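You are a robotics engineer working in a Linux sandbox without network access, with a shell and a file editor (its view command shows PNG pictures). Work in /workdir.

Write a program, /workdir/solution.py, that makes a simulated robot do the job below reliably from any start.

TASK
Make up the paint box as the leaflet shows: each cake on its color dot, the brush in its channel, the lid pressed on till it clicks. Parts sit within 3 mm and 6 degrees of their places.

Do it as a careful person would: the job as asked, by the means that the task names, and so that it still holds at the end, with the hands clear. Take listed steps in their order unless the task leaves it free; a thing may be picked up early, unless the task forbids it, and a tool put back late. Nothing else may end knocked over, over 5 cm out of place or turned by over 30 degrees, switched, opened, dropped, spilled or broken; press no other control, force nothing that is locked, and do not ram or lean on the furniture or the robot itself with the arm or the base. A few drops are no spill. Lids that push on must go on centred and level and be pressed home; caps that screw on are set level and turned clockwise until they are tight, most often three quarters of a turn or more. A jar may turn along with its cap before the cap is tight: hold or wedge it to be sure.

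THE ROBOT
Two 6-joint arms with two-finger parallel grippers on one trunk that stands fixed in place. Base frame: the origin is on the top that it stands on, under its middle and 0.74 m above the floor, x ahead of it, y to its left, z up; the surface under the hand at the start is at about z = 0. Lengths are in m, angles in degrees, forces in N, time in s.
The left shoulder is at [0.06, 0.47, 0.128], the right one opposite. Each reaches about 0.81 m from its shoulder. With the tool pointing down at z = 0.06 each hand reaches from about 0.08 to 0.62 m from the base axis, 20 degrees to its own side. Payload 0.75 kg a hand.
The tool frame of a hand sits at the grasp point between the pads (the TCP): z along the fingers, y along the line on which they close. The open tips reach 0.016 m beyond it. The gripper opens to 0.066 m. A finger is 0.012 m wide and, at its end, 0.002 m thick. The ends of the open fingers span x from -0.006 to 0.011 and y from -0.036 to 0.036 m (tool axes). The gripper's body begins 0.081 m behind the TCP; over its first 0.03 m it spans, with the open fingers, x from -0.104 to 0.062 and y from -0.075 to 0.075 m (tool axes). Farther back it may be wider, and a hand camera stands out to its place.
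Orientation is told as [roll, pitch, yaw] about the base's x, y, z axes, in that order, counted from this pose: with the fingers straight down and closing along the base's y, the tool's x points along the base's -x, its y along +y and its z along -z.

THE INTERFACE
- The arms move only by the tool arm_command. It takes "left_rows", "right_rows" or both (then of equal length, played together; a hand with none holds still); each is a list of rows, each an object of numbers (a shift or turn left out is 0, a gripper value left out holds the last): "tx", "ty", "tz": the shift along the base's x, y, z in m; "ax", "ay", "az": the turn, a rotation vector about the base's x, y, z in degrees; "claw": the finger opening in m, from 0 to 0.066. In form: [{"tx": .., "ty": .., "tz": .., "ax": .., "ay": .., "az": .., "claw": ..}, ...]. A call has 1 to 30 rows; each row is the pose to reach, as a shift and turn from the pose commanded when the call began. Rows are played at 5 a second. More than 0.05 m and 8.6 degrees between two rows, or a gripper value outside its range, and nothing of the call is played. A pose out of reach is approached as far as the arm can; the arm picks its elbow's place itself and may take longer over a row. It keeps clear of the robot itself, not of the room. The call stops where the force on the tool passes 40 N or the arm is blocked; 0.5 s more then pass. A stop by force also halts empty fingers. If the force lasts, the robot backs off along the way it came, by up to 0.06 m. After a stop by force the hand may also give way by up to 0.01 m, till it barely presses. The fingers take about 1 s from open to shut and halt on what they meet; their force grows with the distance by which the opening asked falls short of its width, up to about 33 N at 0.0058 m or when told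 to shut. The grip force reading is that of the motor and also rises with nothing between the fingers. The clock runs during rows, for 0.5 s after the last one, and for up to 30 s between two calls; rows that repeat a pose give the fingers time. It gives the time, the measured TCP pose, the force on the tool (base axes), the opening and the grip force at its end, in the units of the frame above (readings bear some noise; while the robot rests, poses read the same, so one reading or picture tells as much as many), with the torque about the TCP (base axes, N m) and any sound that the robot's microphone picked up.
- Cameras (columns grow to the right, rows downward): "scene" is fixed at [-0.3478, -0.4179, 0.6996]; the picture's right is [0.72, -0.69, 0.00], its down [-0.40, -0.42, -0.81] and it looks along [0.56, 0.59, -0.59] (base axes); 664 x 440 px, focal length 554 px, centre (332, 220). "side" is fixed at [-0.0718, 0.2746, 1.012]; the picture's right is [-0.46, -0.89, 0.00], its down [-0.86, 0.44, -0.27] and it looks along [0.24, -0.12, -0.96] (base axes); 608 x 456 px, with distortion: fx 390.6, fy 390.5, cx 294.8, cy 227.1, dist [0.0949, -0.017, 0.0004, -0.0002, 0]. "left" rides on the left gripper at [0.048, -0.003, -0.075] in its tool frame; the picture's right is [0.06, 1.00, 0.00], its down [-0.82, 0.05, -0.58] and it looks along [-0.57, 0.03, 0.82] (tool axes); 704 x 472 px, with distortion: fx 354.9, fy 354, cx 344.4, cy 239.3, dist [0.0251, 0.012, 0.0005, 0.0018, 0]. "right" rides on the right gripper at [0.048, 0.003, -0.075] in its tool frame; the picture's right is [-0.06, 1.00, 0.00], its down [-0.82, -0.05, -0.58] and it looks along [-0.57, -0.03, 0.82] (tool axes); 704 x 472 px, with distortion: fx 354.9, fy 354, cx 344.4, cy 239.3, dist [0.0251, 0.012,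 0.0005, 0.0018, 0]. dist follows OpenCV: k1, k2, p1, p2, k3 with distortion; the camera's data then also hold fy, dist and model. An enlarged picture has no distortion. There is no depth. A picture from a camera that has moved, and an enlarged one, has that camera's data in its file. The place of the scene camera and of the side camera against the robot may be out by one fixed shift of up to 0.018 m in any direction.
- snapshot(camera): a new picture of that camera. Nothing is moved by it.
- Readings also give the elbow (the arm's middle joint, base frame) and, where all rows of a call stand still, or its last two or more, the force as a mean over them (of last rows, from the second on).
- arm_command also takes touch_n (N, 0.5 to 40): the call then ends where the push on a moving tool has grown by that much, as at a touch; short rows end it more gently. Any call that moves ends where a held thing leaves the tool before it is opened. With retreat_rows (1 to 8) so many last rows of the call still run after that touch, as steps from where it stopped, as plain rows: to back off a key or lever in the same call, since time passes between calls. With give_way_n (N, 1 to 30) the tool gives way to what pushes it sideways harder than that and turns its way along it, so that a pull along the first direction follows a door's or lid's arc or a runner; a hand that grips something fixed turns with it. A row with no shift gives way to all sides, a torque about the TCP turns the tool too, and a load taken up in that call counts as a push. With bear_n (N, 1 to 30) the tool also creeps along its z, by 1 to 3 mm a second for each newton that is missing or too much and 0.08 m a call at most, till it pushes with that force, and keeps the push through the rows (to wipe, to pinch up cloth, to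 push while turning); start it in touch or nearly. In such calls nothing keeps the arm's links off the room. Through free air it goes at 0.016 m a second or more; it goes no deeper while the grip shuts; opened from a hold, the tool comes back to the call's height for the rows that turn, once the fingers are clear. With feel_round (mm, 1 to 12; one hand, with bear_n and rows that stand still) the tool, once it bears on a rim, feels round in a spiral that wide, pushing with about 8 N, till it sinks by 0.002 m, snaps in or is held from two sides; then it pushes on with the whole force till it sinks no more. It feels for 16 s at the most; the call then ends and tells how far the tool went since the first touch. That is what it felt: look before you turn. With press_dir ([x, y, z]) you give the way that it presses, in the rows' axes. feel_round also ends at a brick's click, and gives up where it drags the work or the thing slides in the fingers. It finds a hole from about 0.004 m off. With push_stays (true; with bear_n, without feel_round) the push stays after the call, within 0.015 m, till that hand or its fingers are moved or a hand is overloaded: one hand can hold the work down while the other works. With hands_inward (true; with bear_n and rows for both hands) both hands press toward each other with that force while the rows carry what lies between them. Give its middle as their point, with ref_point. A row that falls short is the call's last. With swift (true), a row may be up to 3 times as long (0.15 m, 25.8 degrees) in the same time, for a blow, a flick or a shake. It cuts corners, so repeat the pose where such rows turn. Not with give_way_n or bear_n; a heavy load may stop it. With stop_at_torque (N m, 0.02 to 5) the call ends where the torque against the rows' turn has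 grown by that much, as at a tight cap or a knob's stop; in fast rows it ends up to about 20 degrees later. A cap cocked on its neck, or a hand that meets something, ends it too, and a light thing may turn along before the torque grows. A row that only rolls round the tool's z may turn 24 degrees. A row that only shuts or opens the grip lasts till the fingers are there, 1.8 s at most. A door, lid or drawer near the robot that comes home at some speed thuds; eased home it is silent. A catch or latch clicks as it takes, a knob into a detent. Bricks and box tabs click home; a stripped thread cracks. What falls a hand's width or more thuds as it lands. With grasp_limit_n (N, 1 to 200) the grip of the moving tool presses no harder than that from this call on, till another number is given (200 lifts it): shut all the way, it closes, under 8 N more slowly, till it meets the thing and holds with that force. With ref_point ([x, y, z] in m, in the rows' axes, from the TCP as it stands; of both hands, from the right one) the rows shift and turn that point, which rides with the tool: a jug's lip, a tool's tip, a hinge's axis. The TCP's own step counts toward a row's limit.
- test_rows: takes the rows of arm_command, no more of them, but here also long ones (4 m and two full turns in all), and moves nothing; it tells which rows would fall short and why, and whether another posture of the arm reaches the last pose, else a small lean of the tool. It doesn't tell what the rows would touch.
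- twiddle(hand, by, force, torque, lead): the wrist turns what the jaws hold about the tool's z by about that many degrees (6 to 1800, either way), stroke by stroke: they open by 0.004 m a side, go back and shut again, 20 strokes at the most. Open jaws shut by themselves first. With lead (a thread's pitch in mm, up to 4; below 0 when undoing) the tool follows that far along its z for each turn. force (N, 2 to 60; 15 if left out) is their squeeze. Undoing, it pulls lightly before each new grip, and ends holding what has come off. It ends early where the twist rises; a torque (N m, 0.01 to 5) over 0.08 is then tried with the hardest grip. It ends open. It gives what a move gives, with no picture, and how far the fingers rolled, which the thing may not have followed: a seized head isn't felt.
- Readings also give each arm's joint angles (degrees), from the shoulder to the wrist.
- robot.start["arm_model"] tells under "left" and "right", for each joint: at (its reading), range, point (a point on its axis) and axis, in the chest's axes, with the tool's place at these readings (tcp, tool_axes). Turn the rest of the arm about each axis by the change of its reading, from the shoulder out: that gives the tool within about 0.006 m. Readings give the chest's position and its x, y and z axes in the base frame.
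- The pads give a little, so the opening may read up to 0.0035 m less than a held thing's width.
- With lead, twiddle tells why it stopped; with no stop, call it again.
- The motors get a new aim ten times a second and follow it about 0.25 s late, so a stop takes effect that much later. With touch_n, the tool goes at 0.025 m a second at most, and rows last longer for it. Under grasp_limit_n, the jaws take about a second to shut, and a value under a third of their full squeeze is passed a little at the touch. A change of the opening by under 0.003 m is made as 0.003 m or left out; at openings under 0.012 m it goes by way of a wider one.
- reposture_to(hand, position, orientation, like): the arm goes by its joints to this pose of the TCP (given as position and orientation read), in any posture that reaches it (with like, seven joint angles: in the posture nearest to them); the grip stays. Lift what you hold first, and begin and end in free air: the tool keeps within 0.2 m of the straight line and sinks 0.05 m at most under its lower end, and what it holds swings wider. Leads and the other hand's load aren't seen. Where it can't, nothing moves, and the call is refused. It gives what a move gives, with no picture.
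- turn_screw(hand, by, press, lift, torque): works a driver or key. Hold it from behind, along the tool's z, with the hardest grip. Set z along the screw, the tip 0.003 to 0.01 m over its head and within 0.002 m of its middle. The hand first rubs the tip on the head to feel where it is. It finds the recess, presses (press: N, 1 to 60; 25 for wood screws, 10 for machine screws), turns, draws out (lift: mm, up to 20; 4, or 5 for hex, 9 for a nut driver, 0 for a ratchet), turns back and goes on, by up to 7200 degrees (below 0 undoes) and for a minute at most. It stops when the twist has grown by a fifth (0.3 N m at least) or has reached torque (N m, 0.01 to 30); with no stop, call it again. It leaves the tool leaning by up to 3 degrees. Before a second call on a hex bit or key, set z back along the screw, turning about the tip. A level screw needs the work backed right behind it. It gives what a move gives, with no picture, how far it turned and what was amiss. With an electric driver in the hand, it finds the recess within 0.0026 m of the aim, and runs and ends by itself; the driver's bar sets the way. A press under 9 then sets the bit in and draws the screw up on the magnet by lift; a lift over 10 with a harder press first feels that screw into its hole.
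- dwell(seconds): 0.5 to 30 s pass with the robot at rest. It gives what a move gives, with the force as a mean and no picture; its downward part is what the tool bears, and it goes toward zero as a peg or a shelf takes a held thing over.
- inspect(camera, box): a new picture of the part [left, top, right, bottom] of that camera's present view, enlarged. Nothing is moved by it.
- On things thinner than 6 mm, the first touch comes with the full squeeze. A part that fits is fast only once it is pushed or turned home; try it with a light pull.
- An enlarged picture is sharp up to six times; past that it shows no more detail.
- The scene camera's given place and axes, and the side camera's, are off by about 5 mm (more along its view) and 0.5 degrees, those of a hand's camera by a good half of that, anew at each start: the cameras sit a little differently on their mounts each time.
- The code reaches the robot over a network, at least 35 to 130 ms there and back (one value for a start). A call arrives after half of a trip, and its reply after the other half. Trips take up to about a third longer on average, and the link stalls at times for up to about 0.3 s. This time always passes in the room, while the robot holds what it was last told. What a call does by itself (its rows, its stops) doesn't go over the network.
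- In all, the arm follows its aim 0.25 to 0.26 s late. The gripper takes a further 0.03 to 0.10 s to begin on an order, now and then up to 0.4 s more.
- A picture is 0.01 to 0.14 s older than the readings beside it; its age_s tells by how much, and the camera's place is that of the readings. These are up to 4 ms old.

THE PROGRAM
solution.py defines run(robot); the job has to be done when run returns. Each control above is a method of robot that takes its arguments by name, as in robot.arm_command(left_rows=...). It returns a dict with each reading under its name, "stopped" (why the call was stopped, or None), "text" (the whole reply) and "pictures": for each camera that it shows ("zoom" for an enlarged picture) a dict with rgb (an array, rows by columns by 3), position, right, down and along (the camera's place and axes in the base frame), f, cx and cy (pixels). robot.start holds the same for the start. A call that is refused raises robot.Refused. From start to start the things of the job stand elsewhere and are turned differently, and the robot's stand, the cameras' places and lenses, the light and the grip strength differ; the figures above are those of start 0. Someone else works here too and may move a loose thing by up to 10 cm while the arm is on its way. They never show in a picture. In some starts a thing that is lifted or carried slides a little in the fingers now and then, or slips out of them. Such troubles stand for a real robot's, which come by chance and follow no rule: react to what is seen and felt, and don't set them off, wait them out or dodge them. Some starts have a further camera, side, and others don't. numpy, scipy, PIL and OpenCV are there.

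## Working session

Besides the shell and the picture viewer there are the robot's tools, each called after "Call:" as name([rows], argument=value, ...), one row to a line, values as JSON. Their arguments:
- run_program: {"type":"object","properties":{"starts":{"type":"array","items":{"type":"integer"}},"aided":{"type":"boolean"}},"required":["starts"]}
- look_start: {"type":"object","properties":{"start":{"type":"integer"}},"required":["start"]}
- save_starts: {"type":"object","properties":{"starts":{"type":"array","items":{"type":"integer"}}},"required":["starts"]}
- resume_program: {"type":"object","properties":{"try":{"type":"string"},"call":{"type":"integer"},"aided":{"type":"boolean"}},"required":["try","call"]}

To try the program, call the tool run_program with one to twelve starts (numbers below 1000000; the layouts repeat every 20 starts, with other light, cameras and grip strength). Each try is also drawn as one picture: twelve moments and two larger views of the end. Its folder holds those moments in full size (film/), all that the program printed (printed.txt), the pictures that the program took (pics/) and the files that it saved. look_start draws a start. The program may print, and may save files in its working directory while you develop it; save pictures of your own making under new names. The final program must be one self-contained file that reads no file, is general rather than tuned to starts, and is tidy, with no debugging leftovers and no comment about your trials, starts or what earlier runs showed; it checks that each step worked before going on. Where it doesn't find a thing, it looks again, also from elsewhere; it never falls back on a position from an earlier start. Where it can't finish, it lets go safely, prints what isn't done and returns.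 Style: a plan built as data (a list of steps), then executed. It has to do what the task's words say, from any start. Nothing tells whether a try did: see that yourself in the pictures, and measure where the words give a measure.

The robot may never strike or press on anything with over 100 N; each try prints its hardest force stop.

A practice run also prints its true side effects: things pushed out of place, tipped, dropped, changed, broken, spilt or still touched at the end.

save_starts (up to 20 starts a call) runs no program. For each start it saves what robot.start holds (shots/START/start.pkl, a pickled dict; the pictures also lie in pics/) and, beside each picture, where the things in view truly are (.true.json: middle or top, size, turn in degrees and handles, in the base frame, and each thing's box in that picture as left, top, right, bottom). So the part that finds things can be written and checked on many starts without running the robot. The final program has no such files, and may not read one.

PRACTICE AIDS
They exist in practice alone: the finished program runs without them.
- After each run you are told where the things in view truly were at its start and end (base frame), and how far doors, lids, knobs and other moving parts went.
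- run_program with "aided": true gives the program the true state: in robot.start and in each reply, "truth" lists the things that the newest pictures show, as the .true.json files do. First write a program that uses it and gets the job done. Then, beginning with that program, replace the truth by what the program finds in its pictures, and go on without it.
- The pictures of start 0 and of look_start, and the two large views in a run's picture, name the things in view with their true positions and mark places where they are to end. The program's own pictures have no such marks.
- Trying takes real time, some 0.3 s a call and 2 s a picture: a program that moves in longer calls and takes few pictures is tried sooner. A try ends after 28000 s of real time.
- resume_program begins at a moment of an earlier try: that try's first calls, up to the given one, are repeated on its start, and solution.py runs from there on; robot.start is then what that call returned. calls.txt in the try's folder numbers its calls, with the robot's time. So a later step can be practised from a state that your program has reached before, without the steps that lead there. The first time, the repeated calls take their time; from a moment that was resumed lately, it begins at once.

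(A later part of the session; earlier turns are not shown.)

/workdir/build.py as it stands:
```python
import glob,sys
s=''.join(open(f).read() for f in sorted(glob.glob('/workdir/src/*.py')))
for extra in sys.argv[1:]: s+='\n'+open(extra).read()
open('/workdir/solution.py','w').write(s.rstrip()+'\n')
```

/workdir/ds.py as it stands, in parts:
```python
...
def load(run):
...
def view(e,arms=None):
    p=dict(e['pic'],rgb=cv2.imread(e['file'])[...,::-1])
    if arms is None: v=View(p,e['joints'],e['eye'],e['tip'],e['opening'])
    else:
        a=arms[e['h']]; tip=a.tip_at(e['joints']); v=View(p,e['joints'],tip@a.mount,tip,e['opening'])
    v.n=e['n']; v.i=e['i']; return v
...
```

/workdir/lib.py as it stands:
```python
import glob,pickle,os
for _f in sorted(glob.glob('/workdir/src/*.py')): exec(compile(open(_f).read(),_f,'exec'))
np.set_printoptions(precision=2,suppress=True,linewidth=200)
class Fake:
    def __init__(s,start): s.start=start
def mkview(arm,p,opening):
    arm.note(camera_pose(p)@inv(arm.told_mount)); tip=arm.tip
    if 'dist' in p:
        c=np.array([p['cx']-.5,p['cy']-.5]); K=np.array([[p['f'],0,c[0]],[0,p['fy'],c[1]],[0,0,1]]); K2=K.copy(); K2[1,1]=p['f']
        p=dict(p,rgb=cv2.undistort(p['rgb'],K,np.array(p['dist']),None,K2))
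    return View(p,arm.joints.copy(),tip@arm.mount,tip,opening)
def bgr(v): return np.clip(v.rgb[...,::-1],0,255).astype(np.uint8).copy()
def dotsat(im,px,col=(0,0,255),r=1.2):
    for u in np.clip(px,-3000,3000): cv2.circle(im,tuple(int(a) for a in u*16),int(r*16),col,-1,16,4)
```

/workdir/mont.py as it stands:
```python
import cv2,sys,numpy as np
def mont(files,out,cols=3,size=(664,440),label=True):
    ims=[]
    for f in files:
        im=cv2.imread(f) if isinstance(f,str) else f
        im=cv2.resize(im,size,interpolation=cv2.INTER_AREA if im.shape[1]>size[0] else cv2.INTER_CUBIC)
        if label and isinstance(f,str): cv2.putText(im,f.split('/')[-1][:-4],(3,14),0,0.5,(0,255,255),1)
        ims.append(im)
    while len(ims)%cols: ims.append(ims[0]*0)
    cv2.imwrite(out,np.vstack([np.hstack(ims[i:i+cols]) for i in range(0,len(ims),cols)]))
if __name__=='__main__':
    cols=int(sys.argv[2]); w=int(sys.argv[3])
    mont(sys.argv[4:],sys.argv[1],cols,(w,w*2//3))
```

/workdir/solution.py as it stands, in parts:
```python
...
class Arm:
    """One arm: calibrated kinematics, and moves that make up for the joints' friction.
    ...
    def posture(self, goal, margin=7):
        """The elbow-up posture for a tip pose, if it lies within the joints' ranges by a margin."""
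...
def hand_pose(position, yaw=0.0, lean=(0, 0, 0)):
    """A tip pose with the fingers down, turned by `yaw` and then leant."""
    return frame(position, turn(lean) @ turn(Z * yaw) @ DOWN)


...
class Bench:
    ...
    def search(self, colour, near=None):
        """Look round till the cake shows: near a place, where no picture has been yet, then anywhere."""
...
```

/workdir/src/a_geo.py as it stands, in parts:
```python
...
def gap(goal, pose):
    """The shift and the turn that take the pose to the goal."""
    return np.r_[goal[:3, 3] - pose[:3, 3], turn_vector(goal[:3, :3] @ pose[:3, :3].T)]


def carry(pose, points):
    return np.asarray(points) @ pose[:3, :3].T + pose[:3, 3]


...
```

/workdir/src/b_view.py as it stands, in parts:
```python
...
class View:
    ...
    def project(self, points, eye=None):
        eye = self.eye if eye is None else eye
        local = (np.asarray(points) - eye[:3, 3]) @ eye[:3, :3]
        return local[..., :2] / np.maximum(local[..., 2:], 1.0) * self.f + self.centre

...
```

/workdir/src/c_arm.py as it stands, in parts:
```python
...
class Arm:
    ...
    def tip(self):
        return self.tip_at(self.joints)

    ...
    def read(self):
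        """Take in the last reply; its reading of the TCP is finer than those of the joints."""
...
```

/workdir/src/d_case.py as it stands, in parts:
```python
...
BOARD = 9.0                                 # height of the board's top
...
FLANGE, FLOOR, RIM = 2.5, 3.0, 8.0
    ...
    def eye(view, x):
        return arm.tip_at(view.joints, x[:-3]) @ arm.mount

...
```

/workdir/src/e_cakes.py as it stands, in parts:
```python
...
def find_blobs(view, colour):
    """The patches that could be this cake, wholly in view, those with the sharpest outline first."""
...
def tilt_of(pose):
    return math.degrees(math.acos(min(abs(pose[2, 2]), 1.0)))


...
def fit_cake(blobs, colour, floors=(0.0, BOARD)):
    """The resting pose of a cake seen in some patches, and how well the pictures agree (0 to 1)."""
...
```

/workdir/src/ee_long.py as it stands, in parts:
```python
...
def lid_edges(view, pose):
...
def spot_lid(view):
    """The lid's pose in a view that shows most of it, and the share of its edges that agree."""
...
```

```bash
cd /workdir && for s in 021_start40 022_start51 022_start56 022_start58; do echo == $s; grep -n -B5 -A3 "TROUBLE.*out of reach" runs/$s/log.txt | cut -c1-260 | head -24; done
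```

```text
== 021_start40
73- 183| 36    [test_rows] left hand would fall short: row 1, 2, 3, 4, 5, 6, 7, 8, 9, 10, 11 (row 1: the arm would meet the robot's body;
74- 184| 36    [test_rows] left hand would fall short: row 3, 4, 5, 6, 7, 8, 9, 10, 11 (row 3: the arm would meet the robot's body; short
75- 185| 36    [test_rows] left hand would fall short: row 3, 4, 5, 6, 7, 8, 9, 10, 11 (row 3: the arm would meet the robot's body; short
76- 186| 36    [test_rows] left hand would fall short: row 3, 4, 5, 6, 7, 8, 9, 10, 11 (row 3: the arm would meet the robot's body; short
77- 189| 36    [arm_command] left hand out of reach, approached as far as the arm can: row 2 (row 2: the arm would meet the robot's body; short by 0.007 m and 7.0 degrees)
78: 189| 36 TROUBLE put the white cake on its dot the left hand was stopped: out of reach
79- 193| 37   find case [-0.10 -0.20 -0.14 0.00 0.00 0.01] 1.00
80- 193| 37 white left [88.96 334.09 7.29]
81- 194| 37    [test_rows] left hand would fall short: row 5, 6, 7, 8, 9 (row 5: the arm would meet the robot's body; short by 0.044 m an
== 022_start51
63- 183| 42    [test_rows] left hand would fall short: row 8, 9 (row 8: the arm would meet the robot's body; short by 0.004 m and 0.0 deg
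64- 187| 43   see orange [171.07 160.29 10.16] tilt 17.04 score 0.92
65- 191| 43   grasp off [-0.18 0.68 0.23 -0.86 0.02 0.01] lean 10.40 reach 328.94
66- 192| 43   held 29.80
67- 193| 43    [arm_command] left hand out of reach, approached as far as the arm can: row 3 (row 3: the arm would meet the robot's body; short by 0.007 m and 0.0 degrees)
68: 193| 43 TROUBLE put the orange cake on its dot the left hand was stopped: out of reach
69- 195| 43   set down [244.04 250.45 16.26] lean 8.10 tilt 5.00
70- 199| 44   grip [1.07 0.04 1.22] [0.35 0.04 1.06 0.01 -0.05 -0.01] 0.87
71- 204| 44   down [0.50 -1.22 0.94]
--
131- 308| 58    [test_rows] left hand would fall short: row 2, 3, 4, 5, 6, 7, 8, 9, 10, 11 (row 2: the arm would meet the robot's body; sh
132- 309| 58    [test_rows] left hand would fall short: row 2, 3, 4, 5, 6, 7, 8, 9, 10, 11 (row 2: the arm would meet the robot's body; sh
133- 310| 58    [test_rows] left hand would fall short: row 2, 3, 4, 5, 6, 7, 8, 9, 10, 11 (row 2: the arm would meet the robot's body; sh
134- 314| 59   see black [173.18 112.17 11.00] tilt 19.37 score 0.92
135- 315| 59    [arm_command] left hand out of reach, approached as far as the arm can: row 2 (row 2: the arm would meet the robot's body; short by 0.013 m and 1.0 degrees)
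136: 315| 59 TROUBLE put the black cake on its dot the left hand was stopped: out of reach
137- 316| 59    [arm_command] left hand out of reach, approached as far as the arm can: row 1 (row 1: the arm would meet the robot's body; short by 0.018 m and 1.0 degrees)
138- 317| 59    [arm_command] left hand out of reach, approached as far as the arm can: row 1 (row 1: the arm would meet the robot's body; short by 0.016 m and 1.0 degrees)
139- 323| 60   find case [-0.06 -0.12 0.02 0.00 0.00 -0.02] 0.99
--
168- 356| 61    [test_rows] left hand would fall short: row 5, 6, 8, 9, 11 (row 5: the arm would meet the robot's body; short by 0.004 m a
169- 360| 62   see black [172.99 112.52 11.86] tilt 21.74 score 0.91
170- 363| 62   grasp off [0.05 0.16 0.11 -1.07 -0.52 0.11] lean 9.23 reach 374.77
171- 364| 62   held 19.00
== 022_start56
153- 400| 72    [test_rows] left hand would fall short: row 4, 5, 6, 7, 8, 9, 10, 11 (row 4: the arm would meet the robot's body; short by
154- 401| 72    [test_rows] left hand would fall short: row 4, 5, 6, 7, 8, 9, 10, 11 (row 4: the arm would meet the robot's body; short by
155- 402| 72    [test_rows] left hand would fall short: row 8, 9, 11 (row 8: the arm would meet the robot's body; short by 0.006 m and 0.0
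156- 407| 73   see brown [162.12 150.50 11.40] tilt 16.84 score 0.77
157- 408| 73    [arm_command] left hand out of reach, approached as far as the arm can: row 2 (row 2: the arm would meet the robot's body; short by 0.013 m and 5.0 degrees)
158: 408| 73 TROUBLE put the brown cake on its dot the left hand was stopped: out of reach
159- 417| 74   find case [0.09 0.07 -0.28 0.00 0.00 0.08] 0.99
160- 417| 74 brown left [162.12 150.50 11.40]
161- 423| 75   see brown [162.37 151.19 11.41] tilt 14.12 score 0.95
--
171- 433| 75    [test_rows] left hand would fall short: row 3, 4, 5, 6, 7, 8, 9, 10, 11 (row 3: the arm would meet the robot's body; short
172- 437| 76   see brown [162.57 150.84 12.04] tilt 17.60 score 0.84
173- 441| 76   grasp off [0.44 -0.31 -0.12 -1.21 -0.38 -0.14] lean 12.04 reach 335.30
174- 442| 76   held 30.80
175- 443| 76    [arm_command] left hand out of reach, approached as far as the arm can: row 1 (row 1: the arm would meet the robot's body; short by 0.008 m and 1.0 degrees)
176: 443| 76 TROUBLE put the brown cake on its dot the left hand was stopped: out of reach
177- 445| 76    [arm_command] left hand out of reach, approached as far as the arm can: row 1 (row 1: the arm would meet the robot's body; short by 0.021 m and 1.0 degrees)
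178- 446| 76    [arm_command] left hand out of reach, approached as far as the arm can: row 1 (row 1: the arm would meet the robot's body; short by 0.021 m and 1.0 degrees)
179- 447| 76   set down [300.51 -3.51 15.50] lean 1.69 tilt 0.00
== 022_start58
101- 273| 55    [test_rows] left hand would fall short: row 5, 6, 7, 8, 9 (row 5: the arm would meet the robot's body; short by 0.009 m an
102- 274| 55    [test_rows] left hand would fall short: row 5, 6, 7, 8, 9 (row 5: the arm would meet the robot's body; short by 0.093 m an
103- 278| 56   see red [202.67 -62.57 14.97] tilt 0.10 score 1.03
104- 282| 57   see red [201.65 -63.20 15.20] tilt 0.18 score 1.04
105- 283| 57    [arm_command] left hand out of reach, approached as far as the arm can: row 1 (row 1: the arm would meet the robot's body; short by 0.014 m and 1.0 degrees)
106: 283| 57 TROUBLE put the red cake on its dot the left hand was stopped: out of reach
107- 288| 58   find case [-1.40 0.28 -0.34 0.00 0.00 -0.08] 0.99
108- 288| 58 red left [201.65 -63.20 15.20]
109- 289| 58    [test_rows] left hand would fall short: row 7, 9 (row 7: the arm would meet the robot's body; short by 0.006 m and 0.0 deg
```

```bash
cd /workdir && grep -h TROUBLE runs/02[12]_start*/log.txt | cut -c10-150 | sed 's/[0-9.-]\+/N/g' | sed -E 's/(white|yellow|orange|red|pink|purple|blue|teal|green|brown|black)/C/g' | sort | uniq -c | sort -rn
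```

```text
     11 TROUBLE lay the brush in its channel the fingers closed to N mm on the brush
      7 TROUBLE put the C cake on its dot the left hand was stopped: out of reach
      6 TROUBLE put the C cake on its dot the C cake wasn't at its place any more
      5 TROUBLE press the lid on till it clicks the lid wasn't at its place any more
      4 TROUBLE lay the brush in its channel the brush isn't seen between the fingers
      3 TROUBLE put the C cake on its dot the left hand can't reach [N N  N]
      3 TROUBLE put the C cake on its dot the C cake isn't seen between the fingers
      3 TROUBLE lay the brush in its channel the brush doesn't lie in its channel
      3 TROUBLE have every cake on its dot the C cake wasn't at its place any more
      2 TROUBLE press the lid on till it clicks neither hand can bring the lid to the case
      1 TROUBLE put the C cake on its dot the right hand can't reach [ N N   N]
      1 TROUBLE put the C cake on its dot the left hand was stopped: stopped in row N (left hand): the held thing left the tool; the commanded po
      1 TROUBLE put the C cake on its dot the fingers closed to N mm on the C cake
      1 TROUBLE put the C cake on its dot the C cake wasn't found
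      1 TROUBLE press the lid on till it clicks the right hand was stopped: stopped in row N (right hand): the held thing left the tool; the commande
      1 TROUBLE lay the brush in its channel the left hand was stopped: out of reach
      1 TROUBLE lay the brush in its channel the left hand met something: stopped in row N (left hand): the force on the tool passed its limit at N 
      1 TROUBLE lay the brush in its channel the brush wasn't at its place any more
```

```bash
cd /workdir && ls runs/022_start51/film | head -20; python3 mont.py v/m.png 2 760 start0/pics/000_scene.png start0/pics/000_side.png
```

```text
00_0s.png
01_40s.png
02_77s.png
03_114s.png
04_159s.png
05_233s.png
06_364s.png
07_504s.png
08_654s.png
09_767s.png
10_899s.png
11_1037s.png
```

View /workdir/v/m.png

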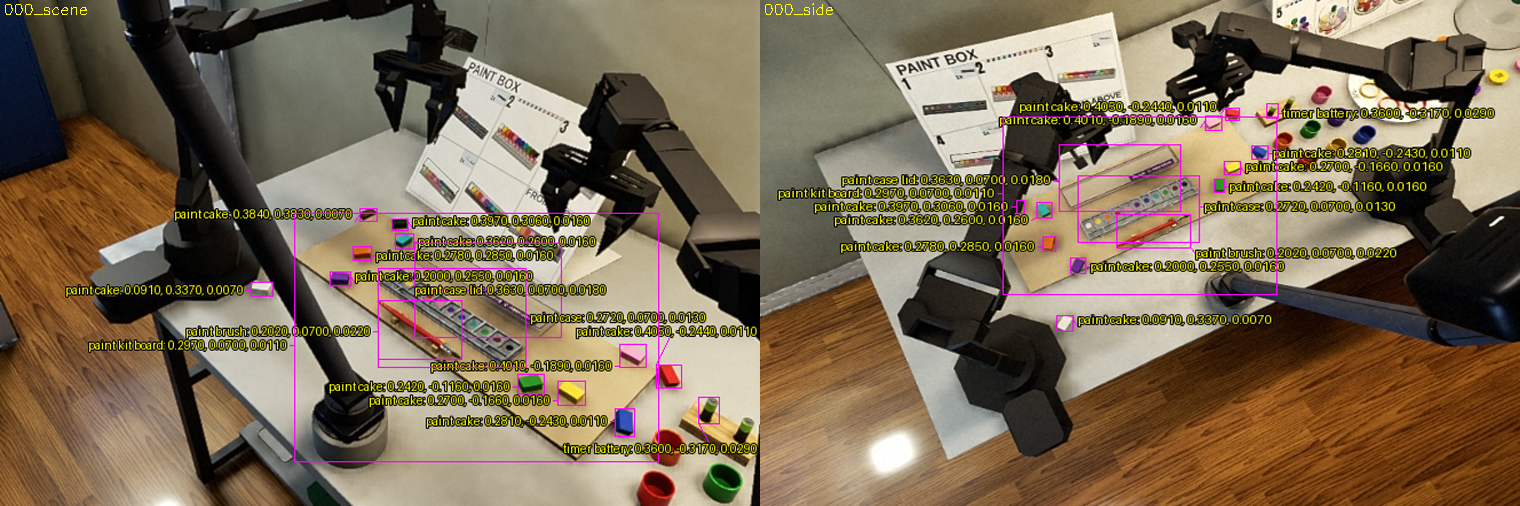

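```bash
cd /workdir && cat > x8.py <<'E'
def run(robot):
    for name in ('left','right'):
        arm=Arm(robot,name)
        for yaw,lean in ((0,0),(90,0),(-90,0),(90,-18)):
          for z in (15,60,150):
            out=[]
            for y in range(-120,401,40):
                xs=list(range(300,49,-10))
                path=[arm.posture(hand_pose((x,arm.side*y,z),yaw,Y*lean),0) for x in xs]
                n=0
                while n<len(path) and path[n] is not None: n+=1
                if n==0: out.append('  --'); continue
                pre=list(np.linspace(arm.joints,path[0],5)[1:-1])
                try: text=robot.test_rows(**{name+'_rows':arm.rows(pre+path[:n])})['text']
                except robot.Refused as e: out.append('  RR'); continue
                short=re.search(r"fall short: row ([\d, ]+)", text)
                rows=[int(r)-4 for r in re.findall(r"\d+",short[1])] if short else []
                rows=[r for r in rows if r>=0]
                out.append('%4d'%xs[min(rows)] if rows else '%3dj'%xs[n-1])
            print(name[0],'%3d %3d %3d'%(yaw,lean,z),''.join(out))
E
python3 build.py x8.py && grep -c say solution.py
```

```text
31
```

Call:
run_program(starts=[51], aided=true)

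```text
start 51: the program ran to its end; ended at 37 s after 286 calls; force stops 0; side effects: none; picture: runs/023_start51/film.png
truly, at the start (base frame, m): paint cake middle [0.139, 0.238, 0.007], turned 148.0 degrees; paint cake middle [0.293, -0.317, 0.016], turned -172.0 degrees; paint cake middle [0.17, 0.159, 0.011], turned 79.0 degrees; paint cake middle [0.188, -0.265, 0.016], turned 132.0 degrees; paint cake middle [0.176, -0.339, 0.007], turned 3.0 degrees; paint cake middle [0.415, 0.201, 0.013], turned -107.0 degrees; paint cake middle [0.244, -0.272, 0.016], turned -81.0 degrees; paint cake middle [0.397, 0.278, 0.012], turned 130.0 degrees; paint cake middle [0.337, -0.342, 0.012], turned 35.0 degrees; paint cake middle [0.334, 0.16, 0.016], turned 150.0 degrees; paint cake middle [0.173, 0.111, 0.011], turned 98.0 degrees; paint brush middle [0.202, -0.03, 0.022], turned -90.0 degrees; paint case lid middle [0.363, -0.03, 0.018], turned -90.0 degrees; paint kit board middle [0.297, -0.03, 0.011], turned -90.0 degrees; paint case middle [0.272, -0.03, 0.013], turned -90.0 degrees; paint box leaflet middle [0.589, 0.003, 0.133], turned -89.0 degrees
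truly, at the end (base frame, m): paint cake middle [0.139, 0.238, 0.007], turned 148.0 degrees; paint cake middle [0.293, -0.317, 0.016], turned -172.0 degrees; paint cake middle [0.17, 0.159, 0.011], turned 79.0 degrees; paint cake middle [0.188, -0.265, 0.016], turned 132.0 degrees; paint cake middle [0.176, -0.339, 0.007], turned 3.0 degrees; paint cake middle [0.415, 0.201, 0.013], turned -107.0 degrees; paint cake middle [0.244, -0.272, 0.016], turned -81.0 degrees; paint cake middle [0.397, 0.278, 0.012], turned 130.0 degrees; paint cake middle [0.337, -0.342, 0.012], turned 35.0 degrees; paint cake middle [0.334, 0.16, 0.016], turned 150.0 degrees; paint cake middle [0.173, 0.111, 0.011], turned 98.0 degrees; paint brush middle [0.202, -0.03, 0.022], turned -90.0 degrees; paint case lid middle [0.363, -0.03, 0.018], turned -90.0 degrees; paint kit board middle [0.297, -0.03, 0.011], turned -90.0 degrees; paint case middle [0.272, -0.03, 0.013], turned -90.0 degrees; paint box leaflet middle [0.589, 0.003, 0.133], turned -89.0 degrees
l   0   0  15   --  -- 170 160 150 140 130 120 110 110 100 140 180 180
l   0   0  60   --  -- 170 160 150 140 130 120 110 110 100  90 160 170
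l   0   0 150   --  --  -- 160 150 140 130 120 110 110 100  90  80  70
l  90   0  15   --  -- 180 170 160 150 140 130 120 110 100  90 190 220
l  90   0  60   --  -- 180 170 160 150 140 130 120 110 100  90 120 190
l  90   0 150   --  --  -- 170 160 150 140 130 120 110 100  90  80  70
l -90   0  15   --  -- 170 160 150 140 130 120 110 100  90  80 180 220
l -90   0  60   --  -- 170 160 150 140 130 120 110 100  90  80 110 190
l -90   0 150   --  --  -- 160 150 140 130 120 110 100  90  80  80  70
l  90 -18  15   -- 250 240250j250j260j260j250j240j230j220j200j 220 240
l  90 -18  60   -- 250 240 230230j230j230j230j220j200j190j170j 170 210
l  90 -18 150   --  -- 240 230 220 210 200 200 190 180 170 160 150 140
r   0   0  15   --  -- 300 160 150 140 130 120 110 110 100 150 180 190
r   0   0  60   --  -- 300 300 150 140 130 120 110 110 100  90 160 170
r   0   0 150   --  --  -- 300 150 140 130 120 110 110 100  90  80  70
r  90   0  15   --  -- 300 300 150 140 130 120 110 100 100  90 190 220
r  90   0  60   --  -- 300 300 150 140 130 120 110 100 100  90 120 200
r  90   0 150   --  --  -- 300 150 140 130 120 110 100 100  90  80  70
r -90   0  15   --  -- 300 170 160 150 140 130 120 110 100  90 200 220
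r -90   0  60   --  -- 300 300 160 150 140 130 120 110 100  90 140 200
r -90   0 150   --  --  -- 300 160 150 140 130 120 110 100  90  80  70
r  90 -18  15   -- 300 300 230 220 210 200 190 180 170 160 150 210 240
r  90 -18  60   -- 300 240 230 220 210 200 190 180 170 160 150 160 210
r  90 -18 150   --  -- 300 230 220 210 200 190 180 170 160 150 140 130
```

```bash
cd /workdir && python3 - <<'E'
exec(open('ds.py').read())
import glob
for run in sorted(glob.glob('runs/0[12]*_start*')):
    try: d=pickle.load(open(run+'/log.pkl','rb'))
    except Exception: continue
    if 'moves' not in d: continue
    mx={}
    for m in d['moves']:
        mx[m['h']]=max(mx.get(m['h'],-999),m['q1'][0]); 
        if m['cut']=='out of reach': print(run[5:],m['h'],np.round(m['q1'],1),'path end',np.round(m['path'][-1],1),'lead %.1f'%m['lead0'][0],np.round(m['tip1'][:3,3]))
print(d['start']['arm_model']['left']['range'],d['start']['arm_model']['right']['range'])
a=Arm(Fake(d['start']),'left'); b=Arm(Fake(d['start']),'right')
for arm in (a,b):
  for x,y in ((160,0),(140,80),(120,160),(100,280)):
    print(arm.name,x,y,np.round(arm.posture(hand_pose((x,arm.side*y,60),0),0),1))
E
```

```text
019_start20 left [ 76.7  -4.6 138.5  -3.3  72.9  19.9] path end [ 81.   -2.5 140.5  -6.   71.   26.8] lead 0.1 [ 94. 323.  34.]
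019_start20 left [ 76.7  -7.4 137.5  -3.4  77.3  20.5] path end [ 76.7  -9.1 135.8  -3.3  80.   20.1] lead 0.1 [ 93. 327.  51.]
020_start20 left [ 76.6  21.3  94.4 -24.9  63.   -7.1] path end [ 76.7  20.3  94.  -24.7  63.9  -7.4] lead 0.4 [239.  62.  52.]
021_start40 left [ 55.  -30.3 144.6   7.3  74.3  44.3] path end [ 73.7 -22.9 147.7  -1.2  64.4  13.8] lead 0.3 [106. 332.  86.]
022_start51 left [ 76.7   0.5 122.7 -10.7  53.4 -20.4] path end [ 76.4  -0.5 122.5 -10.4  54.8 -21. ] lead 0.7 [166. 158.  51.]
022_start51 left [ 76.7   3.5 124.  -12.3  38.6   2.7] path end [ 77.4   5.4 123.6 -16.   37.5   6.2] lead 0.6 [170. 116.  35.]
022_start51 left [ 76.7   3.5 124.  -12.3  38.6   2.7] path end [ 76.7   1.4 122.6 -11.4  41.9   1.4] lead 0.6 [170. 116.  35.]
022_start51 left [ 76.7   3.5 123.9 -12.3  38.7   2.7] path end [ 77.1   0.8 123.6 -11.7  41.7   2.1] lead 0.6 [170. 116.  35.]
022_start51 left [ 76.6  14.1 111.1  -9.8  57.   90.9] path end [ 77.    9.9 108.5  -9.3  62.9  90. ] lead -0.8 [171. 114.  17.]
022_start51 left [ 76.7  14.1 111.1  -9.8  57.2  90.8] path end [ 76.6  10.6 108.6  -9.1  63.1  89.5] lead -0.8 [170. 115.  18.]
022_start51 left [ 76.6  14.  111.1  -9.8  57.2  90.8] path end [ 77.5  10.7 108.5  -9.1  63.3  90.3] lead -0.8 [170. 115.  18.]
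022_start54 left [ 76.7  33.4  80.6 -21.8  62.    0.7] path end [ 76.5  31.6  77.4 -20.5  67.1  -1.9] lead 0.4 [255.   9.  20.]
022_start54 left [ 76.8  33.4  80.4 -21.7  62.5   0.6] path end [ 76.7  31.   78.1 -21.1  66.6  -1.1] lead 0.4 [255.   9.  21.]
022_start54 left [ 76.8  33.4  80.3 -21.6  62.7   0.2] path end [ 77.9  30.9  78.6 -21.1  66.9   0.1] lead 0.4 [255.   9.  21.]
022_start56 left [  76.6   11.1  110.7   -7.1   67.  -153. ] path end [  78.2   10.   115.7  -11.6   60.6 -148.6] lead 0.7 [159. 145.  40.]
022_start56 left [ 76.6   4.7 125.4 -12.3  43.9  31. ] path end [ 77.2  -1.1 123.3 -11.1  50.6  29.6] lead -0.5 [161. 153.  16.]
022_start56 left [ 76.6   4.6 125.5 -12.3  43.9  31. ] path end [ 76.6   0.2 122.6 -10.8  51.1  28.8] lead -0.5 [161. 153.  16.]
022_start56 left [ 76.7   4.7 125.5 -12.3  43.9  30.9] path end [ 77.8  -0.4 123.5 -11.   51.   29.9] lead -0.5 [161. 153.  15.]
022_start58 left [ 76.6  46.6  51.   -2.5  79.7 -11.8] path end [ 77.   46.8  51.7  -3.4  78.6 -11.1] lead 0.2 [202. -62.  35.]
[[-175.0, 175.0], [-104.0, 70.0], [0.0, 0.0], [2.0, 178.0], [-175.0, 175.0], [-105.0, 126.0], [-175.0, 175.0]] [[-175.0, 175.0], [-104.0, 70.0], [0.0, 0.0], [2.0, 178.0], [-175.0, 175.0], [-105.0, 126.0], [-175.0, 175.0]]
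left 160 0 [77.6 28.3 78.8  0.  72.9 77.5]
left 140 80 [ 77.9  13.6 102.1   0.1  64.4  77.8]
left 120 160 [ 78.4  -0.3 120.8   0.1  59.5  78.3]
left 100 280 [ 77.1 -23.3 143.6   0.1  59.7  77. ]
right 160 0 [77.6 28.3 78.8  0.  72.9 77.5]
right 140 80 [ 77.9  13.6 102.    0.1  64.4  77.8]
right 120 160 [ 78.4  -0.3 120.8   0.1  59.4  78.3]
right 100 280 [ 77.1 -23.3 143.6   0.1  59.7  77. ]
```

```bash
cd /workdir && cat lib.py | head -30; python3 - <<'E'
exec(open('ds.py').read())
d,arms=load('runs/022_start57')
L=d['log']
ims=[]
for i in range(133,147):
    e=L[i]; v=view(e)
    bl=find_blobs(v,'blue')
    s=''
    for b in bl:
        pose,score=fit_cake([b],'blue',np.array([0,FLOOR,RIM,16])+BOARD)
        s+=' | %s -> %s tilt %.0f sc %.2f'%(np.round(b.place),np.round(pose[:3,3],1),tilt_of(pose),score)
    print(i,np.round(v.tip[:3,3]),s)
    if i in (134,137,138,139,142,143,144,145,146):
        im=cv2.imread(e['file']); 
        for b in bl: cv2.polylines(im,[b.hull.astype(np.int32)],True,(0,255,255),1)
        im=cv2.resize(im,(528,354)); cv2.putText(im,str(i),(5,20),0,.7,(0,0,255),2); ims.append(im)
cv2.imwrite('v/m.png',np.vstack([np.hstack(ims[k:k+3]) for k in (0,3,6)]))
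E
```

```text
import glob,pickle,os
for _f in sorted(glob.glob('/workdir/src/*.py')): exec(compile(open(_f).read(),_f,'exec'))
np.set_printoptions(precision=2,suppress=True,linewidth=200)
class Fake:
    def __init__(s,start): s.start=start
def mkview(arm,p,opening):
    arm.note(camera_pose(p)@inv(arm.told_mount)); tip=arm.tip
    if 'dist' in p:
        c=np.array([p['cx']-.5,p['cy']-.5]); K=np.array([[p['f'],0,c[0]],[0,p['fy'],c[1]],[0,0,1]]); K2=K.copy(); K2[1,1]=p['f']
        p=dict(p,rgb=cv2.undistort(p['rgb'],K,np.array(p['dist']),None,K2))
    return View(p,arm.joints.copy(),tip@arm.mount,tip,opening)
def bgr(v): return np.clip(v.rgb[...,::-1],0,255).astype(np.uint8).copy()
def dotsat(im,px,col=(0,0,255),r=1.2):
    for u in np.clip(px,-3000,3000): cv2.circle(im,tuple(int(a) for a in u*16),int(r*16),col,-1,16,4)
133 [275. -62.  94.] 
134 [193. -87. 207.]  | [273. -77.  13.] -> [266.4 -78.7  23.8] tilt 0 sc 0.55
135 [251. -37. 137.]  | [270. -84.  13.] -> [265.2 -80.2  26.8] tilt 0 sc 0.88
136 [254. -37. 139.]  | [269. -82.  13.] -> [263.9 -79.2  31. ] tilt 0 sc 0.90
137 [266. -78.  98.] 
138 [190. -89. 208.]  | [272. -76.  13.] -> [266.8 -78.8  24.2] tilt 0 sc 0.77
139 [ 350. -161.  203.]  | [258. -71.  13.] -> [260.2 -76.   24.7] tilt 0 sc 0.86
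140 [255. -37. 139.]  | [270. -83.  13.] -> [264.2 -79.5  31.2] tilt 0 sc 0.89
141 [254. -37. 139.]  | [270. -85.  13.] -> [264.1 -79.5  31.1] tilt 0 sc 0.90
142 [260. -78. 101.] 
143 [192. -89. 205.]  | [271. -76.  13.] -> [266.4 -79.2  24.1] tilt 0 sc 0.81
144 [ 187. -160.  209.]  | [272. -72.  13.] -> [264.1 -78.7  31.2] tilt 0 sc 0.92
145 [ 311. -160.  202.] 
146 [231.  99. 197.]  | [266. -91.  13.] -> [264.3 -85.8  24. ] tilt 0 sc 0.79
```

View /workdir/v/m.png

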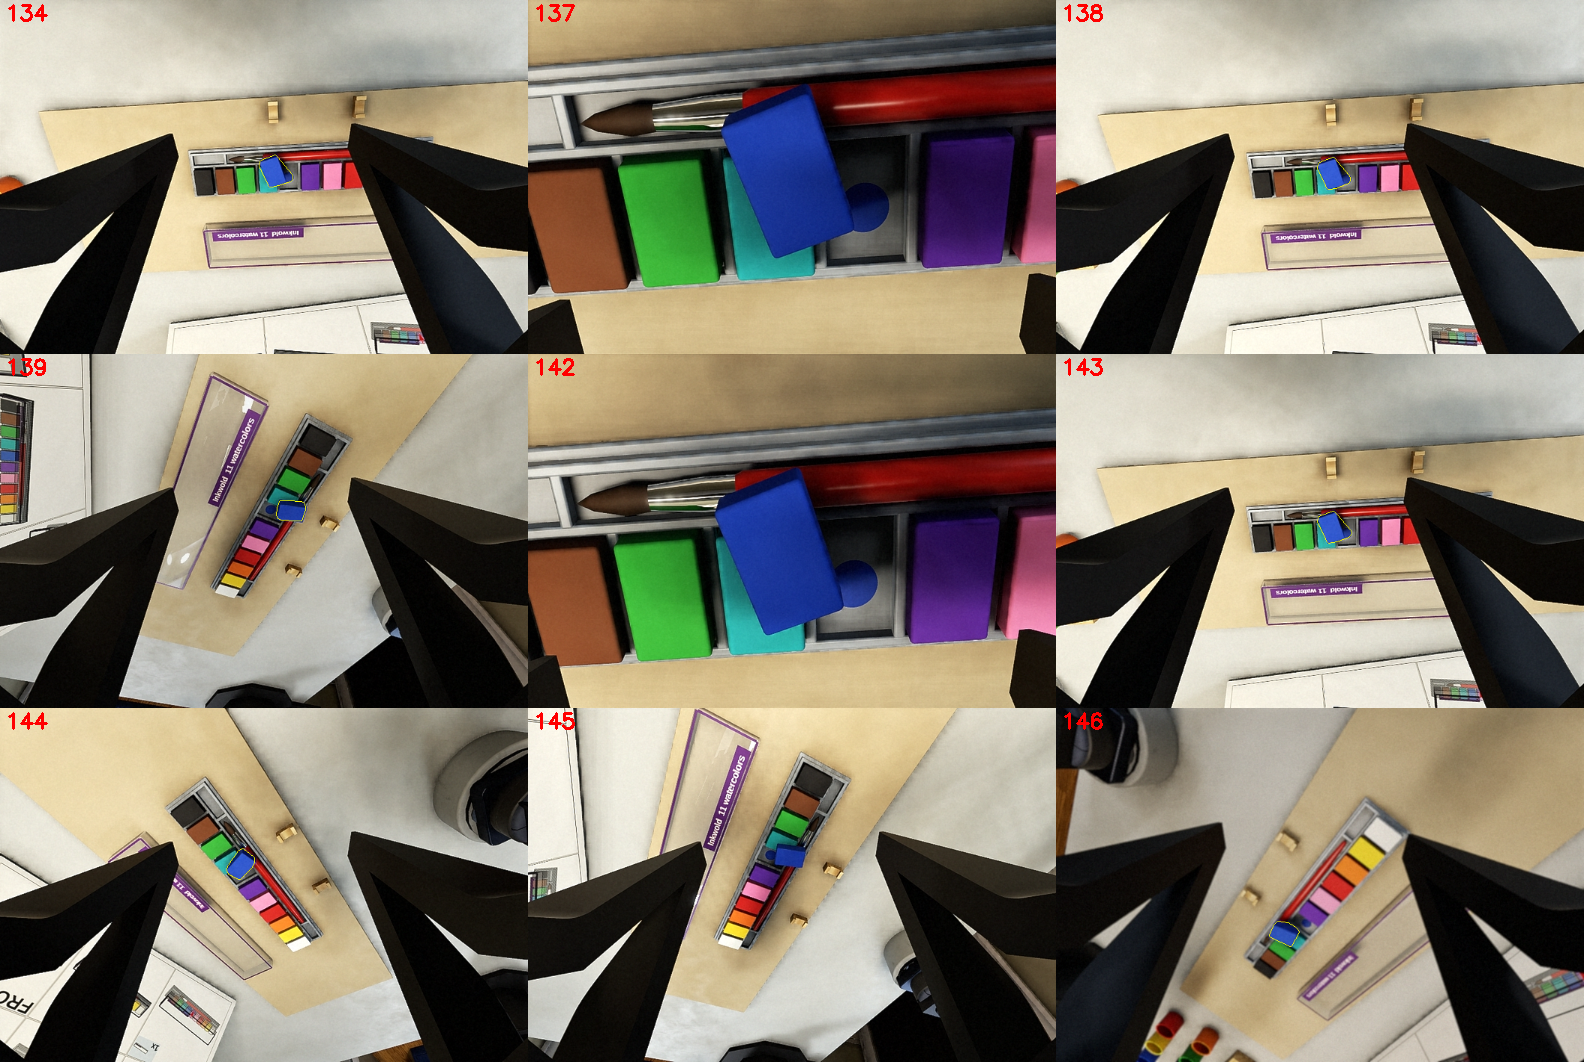

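```bash
cd /workdir && awk '/STEP press the lid/{f=1} f' runs/022_start56/log.txt | grep -v test_rows | cut -c1-230 | head -60; python3 - <<'E'
exec(open('ds.py').read())
d,arms=load('runs/022_start56')
L=d['log']
ims=[]
print(len(L))
for e in L[-26:]:
    print(e['i'],e['h'],np.round(e['tip'][:3,3]),[ (np.round(np.array(t['centre'])*1000),t['yaw'],t['tilt']) for t in (e['truth'] or []) if t['name']=='paint case lid'])
E
```

```text
 813|136 STEP press the lid on till it clicks
 817|137   find case [0.22 -0.06 -0.09 0.00 0.00 -0.02] 0.95
 821|138   find lid [347.84 -35.07 26.31 -0.14 -0.60 -1.53] 0.95
 825|139   refit lid [0.37 0.10 0.53 0.61 0.22 -0.07] 1.00
 825|139   refit lid [-0.25 -0.37 -0.74 -0.35 -0.31 0.12] 0.92
 829|139   grasp off [0.53 0.03 0.19 0.91 -0.58 -0.11] lean 0.70 reach 521.49
 830|139   held 57.40
 832|140   grip lid [0.15 -0.12 -0.41 0.08 0.01 0.24] 0.99 57.40
 834|140    [arm_command] stopped in row 7 (right hand): the held thing left the tool; the commanded pose is now the measured one
 834|140 TROUBLE press the lid on till it clicks the right hand was stopped: stopped in row 7 (right hand): the held thing left the tool; the commanded pose is now the measured one
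 840|141   find case [-0.16 -0.02 0.05 0.00 0.00 -0.01] 0.97
 844|142   find case [-0.13 -0.34 0.14 0.00 0.00 -0.03] 0.94
 848|143   find lid [297.03 -31.54 22.92 0.66 12.53 -1.33] 0.89
 850|143 TROUBLE press the lid on till it clicks neither hand can bring the lid to the case
 856|144   find case [0.20 0.16 -0.12 0.00 0.00 0.00] 0.96
 860|145   find case [0.05 -0.17 0.03 0.00 0.00 -0.02] 0.95
 864|146   find lid [293.66 -35.12 25.48 0.23 11.79 -1.54] 0.85
 870|147   refit lid [-0.96 0.22 -0.21 -0.71 -0.02 -0.09] 0.42
 870|147 TROUBLE press the lid on till it clicks the lid wasn't at its place any more
 877|148   find case [-0.18 0.33 -0.01 0.00 0.00 0.01] 0.95
 881|149   find case [0.23 0.41 -0.02 0.00 0.00 -0.01] 0.96
 885|150   find lid [294.02 -34.32 25.33 0.27 12.01 -1.49] 0.84
 891|151   refit lid [-1.35 -0.36 0.34 -0.60 0.03 -0.09] 0.44
 891|151 TROUBLE press the lid on till it clicks the lid wasn't at its place any more
 898|152   find case [-0.21 -0.48 -0.05 0.00 0.00 0.01] 0.95
 902|153   find case [0.22 0.12 -0.03 0.00 0.00 0.08] 0.96
 906|154   find lid [293.87 -34.32 25.42 0.30 12.08 -1.58] 0.84
 912|155   refit lid [-1.71 0.45 0.85 -0.64 0.01 -0.04] 0.44
 912|155 TROUBLE press the lid on till it clicks the lid wasn't at its place any more
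 919|156   find case [-0.25 0.14 0.11 0.00 0.00 -0.02] 0.94
 923|157   find case [0.24 -0.08 0.07 0.00 0.00 -0.08] 0.95
 927|158   find lid [293.94 -34.56 25.27 0.30 11.94 -1.53] 0.84
 933|159   refit lid [-1.31 0.23 0.62 -0.65 0.01 -0.07] 0.43
 933|159 TROUBLE press the lid on till it clicks the lid wasn't at its place any more
 940|160   find case [0.06 -0.14 -0.07 0.00 0.00 0.04] 0.96
 944|161   find case [-0.13 0.52 0.10 0.00 0.00 -0.03] 0.96
 948|162   find lid [294.32 -34.56 25.19 0.36 11.80 -1.54] 0.84
 950|162 TROUBLE press the lid on till it clicks neither hand can bring the lid to the case
 956|163   find case [-0.27 -0.99 -0.09 0.00 0.00 0.03] 0.94
 960|164   find case [0.19 0.75 -0.02 0.00 0.00 0.01] 0.95
 964|165   find lid [293.82 -34.46 25.59 0.32 11.98 -1.54] 0.84
 970|166   refit lid [-0.99 -0.14 -0.20 -0.85 0.01 -0.04] 0.43
 970|166 TROUBLE press the lid on till it clicks the lid wasn't at its place any more
 976|167   find case [0.06 -0.10 -0.03 0.00 0.00 -0.03] 0.96
 978|167 END time 1118.70
168
142 right [235. -41. 139.] [(array([305., -35.,  25.]), -90.0, 16)]
143 right [237. -43. 146.] [(array([305., -35.,  25.]), -90.0, 16)]
144 right [233. -42. 132.] [(array([305., -35.,  25.]), -90.0, 16)]
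145 right [235. -41. 139.] [(array([305., -35.,  25.]), -90.0, 16)]
146 right [283. -31. 155.] [(array([305., -35.,  25.]), -90.0, 16)]
147 left [304. -13.  44.] [(array([305., -35.,  25.]), -90.0, 16)]
148 right [232. -41. 135.] [(array([305., -35.,  25.]), -90.0, 16)]
149 right [235. -41. 137.] [(array([305., -35.,  25.]), -90.0, 16)]
150 right [278. -36. 158.] [(array([305., -35.,  25.]), -90.0, 16)]
151 left [304. -13.  41.] [(array([305., -35.,  25.]), -90.0, 16)]
152 right [230. -41. 136.] [(array([305., -35.,  25.]), -90.0, 16)]
153 right [234. -40. 140.] [(array([305., -35.,  25.]), -90.0, 16)]
154 right [278. -33. 155.] [(array([305., -35.,  25.]), -90.0, 16)]
155 left [305. -13.  37.] [(array([305., -35.,  25.]), -90.0, 16)]
156 right [232. -39. 135.] [(array([305., -35.,  25.]), -90.0, 16)]
157 right [235. -43. 137.] [(array([305., -35.,  25.]), -90.0, 16)]
158 right [278. -34. 159.] [(array([305., -35.,  25.]), -90.0, 16)]
159 left [306. -12.  41.] [(array([305., -35.,  25.]), -90.0, 16)]
160 right [232. -41. 133.] [(array([305., -35.,  25.]), -90.0, 16)]
161 right [235. -40. 137.] [(array([305., -35.,  25.]), -90.0, 16)]
162 right [278. -36. 158.] [(array([305., -35.,  25.]), -90.0, 16)]
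163 right [232. -43. 137.] [(array([305., -35.,  25.]), -90.0, 16)]
164 right [234. -39. 141.] [(array([305., -35.,  25.]), -90.0, 16)]
165 right [279. -34. 153.] [(array([305., -35.,  25.]), -90.0, 16)]
166 left [304. -15.  45.] [(array([305., -35.,  25.]), -90.0, 16)]
167 right [233. -40. 133.] [(array([305., -35.,  25.]), -90.0, 16)]
```

```bash
cd /workdir && python3 - <<'E'
exec(open('ds.py').read())
d,arms=load('runs/022_start56')
L=d['log']
ims=[]
for i in (138,145,146,147):
    e=L[i]; v=view(e); im=cv2.imread(e['file'])
    pose=L[i+1]['state']['parts']['lid'] if i!=147 else e['state']['parts']['lid']
    if i==145: pose,sh=spot_lid(v); print(gap(pose,np.eye(4)),sh)
    dotsat(im,v.project(carry(pose,lid_edges(v,pose).points)),(0,255,0),0.9)
    cv2.putText(im,str(i),(5,20),0,.7,(0,0,255),2); ims.append(im)
cv2.imwrite('v/m.png',np.vstack([np.hstack(ims[k:k+2]) for k in (0,2)]))
E
```

```text
[300.29 -51.93  16.02  -0.33  10.08  -1.82] 0.96875
```

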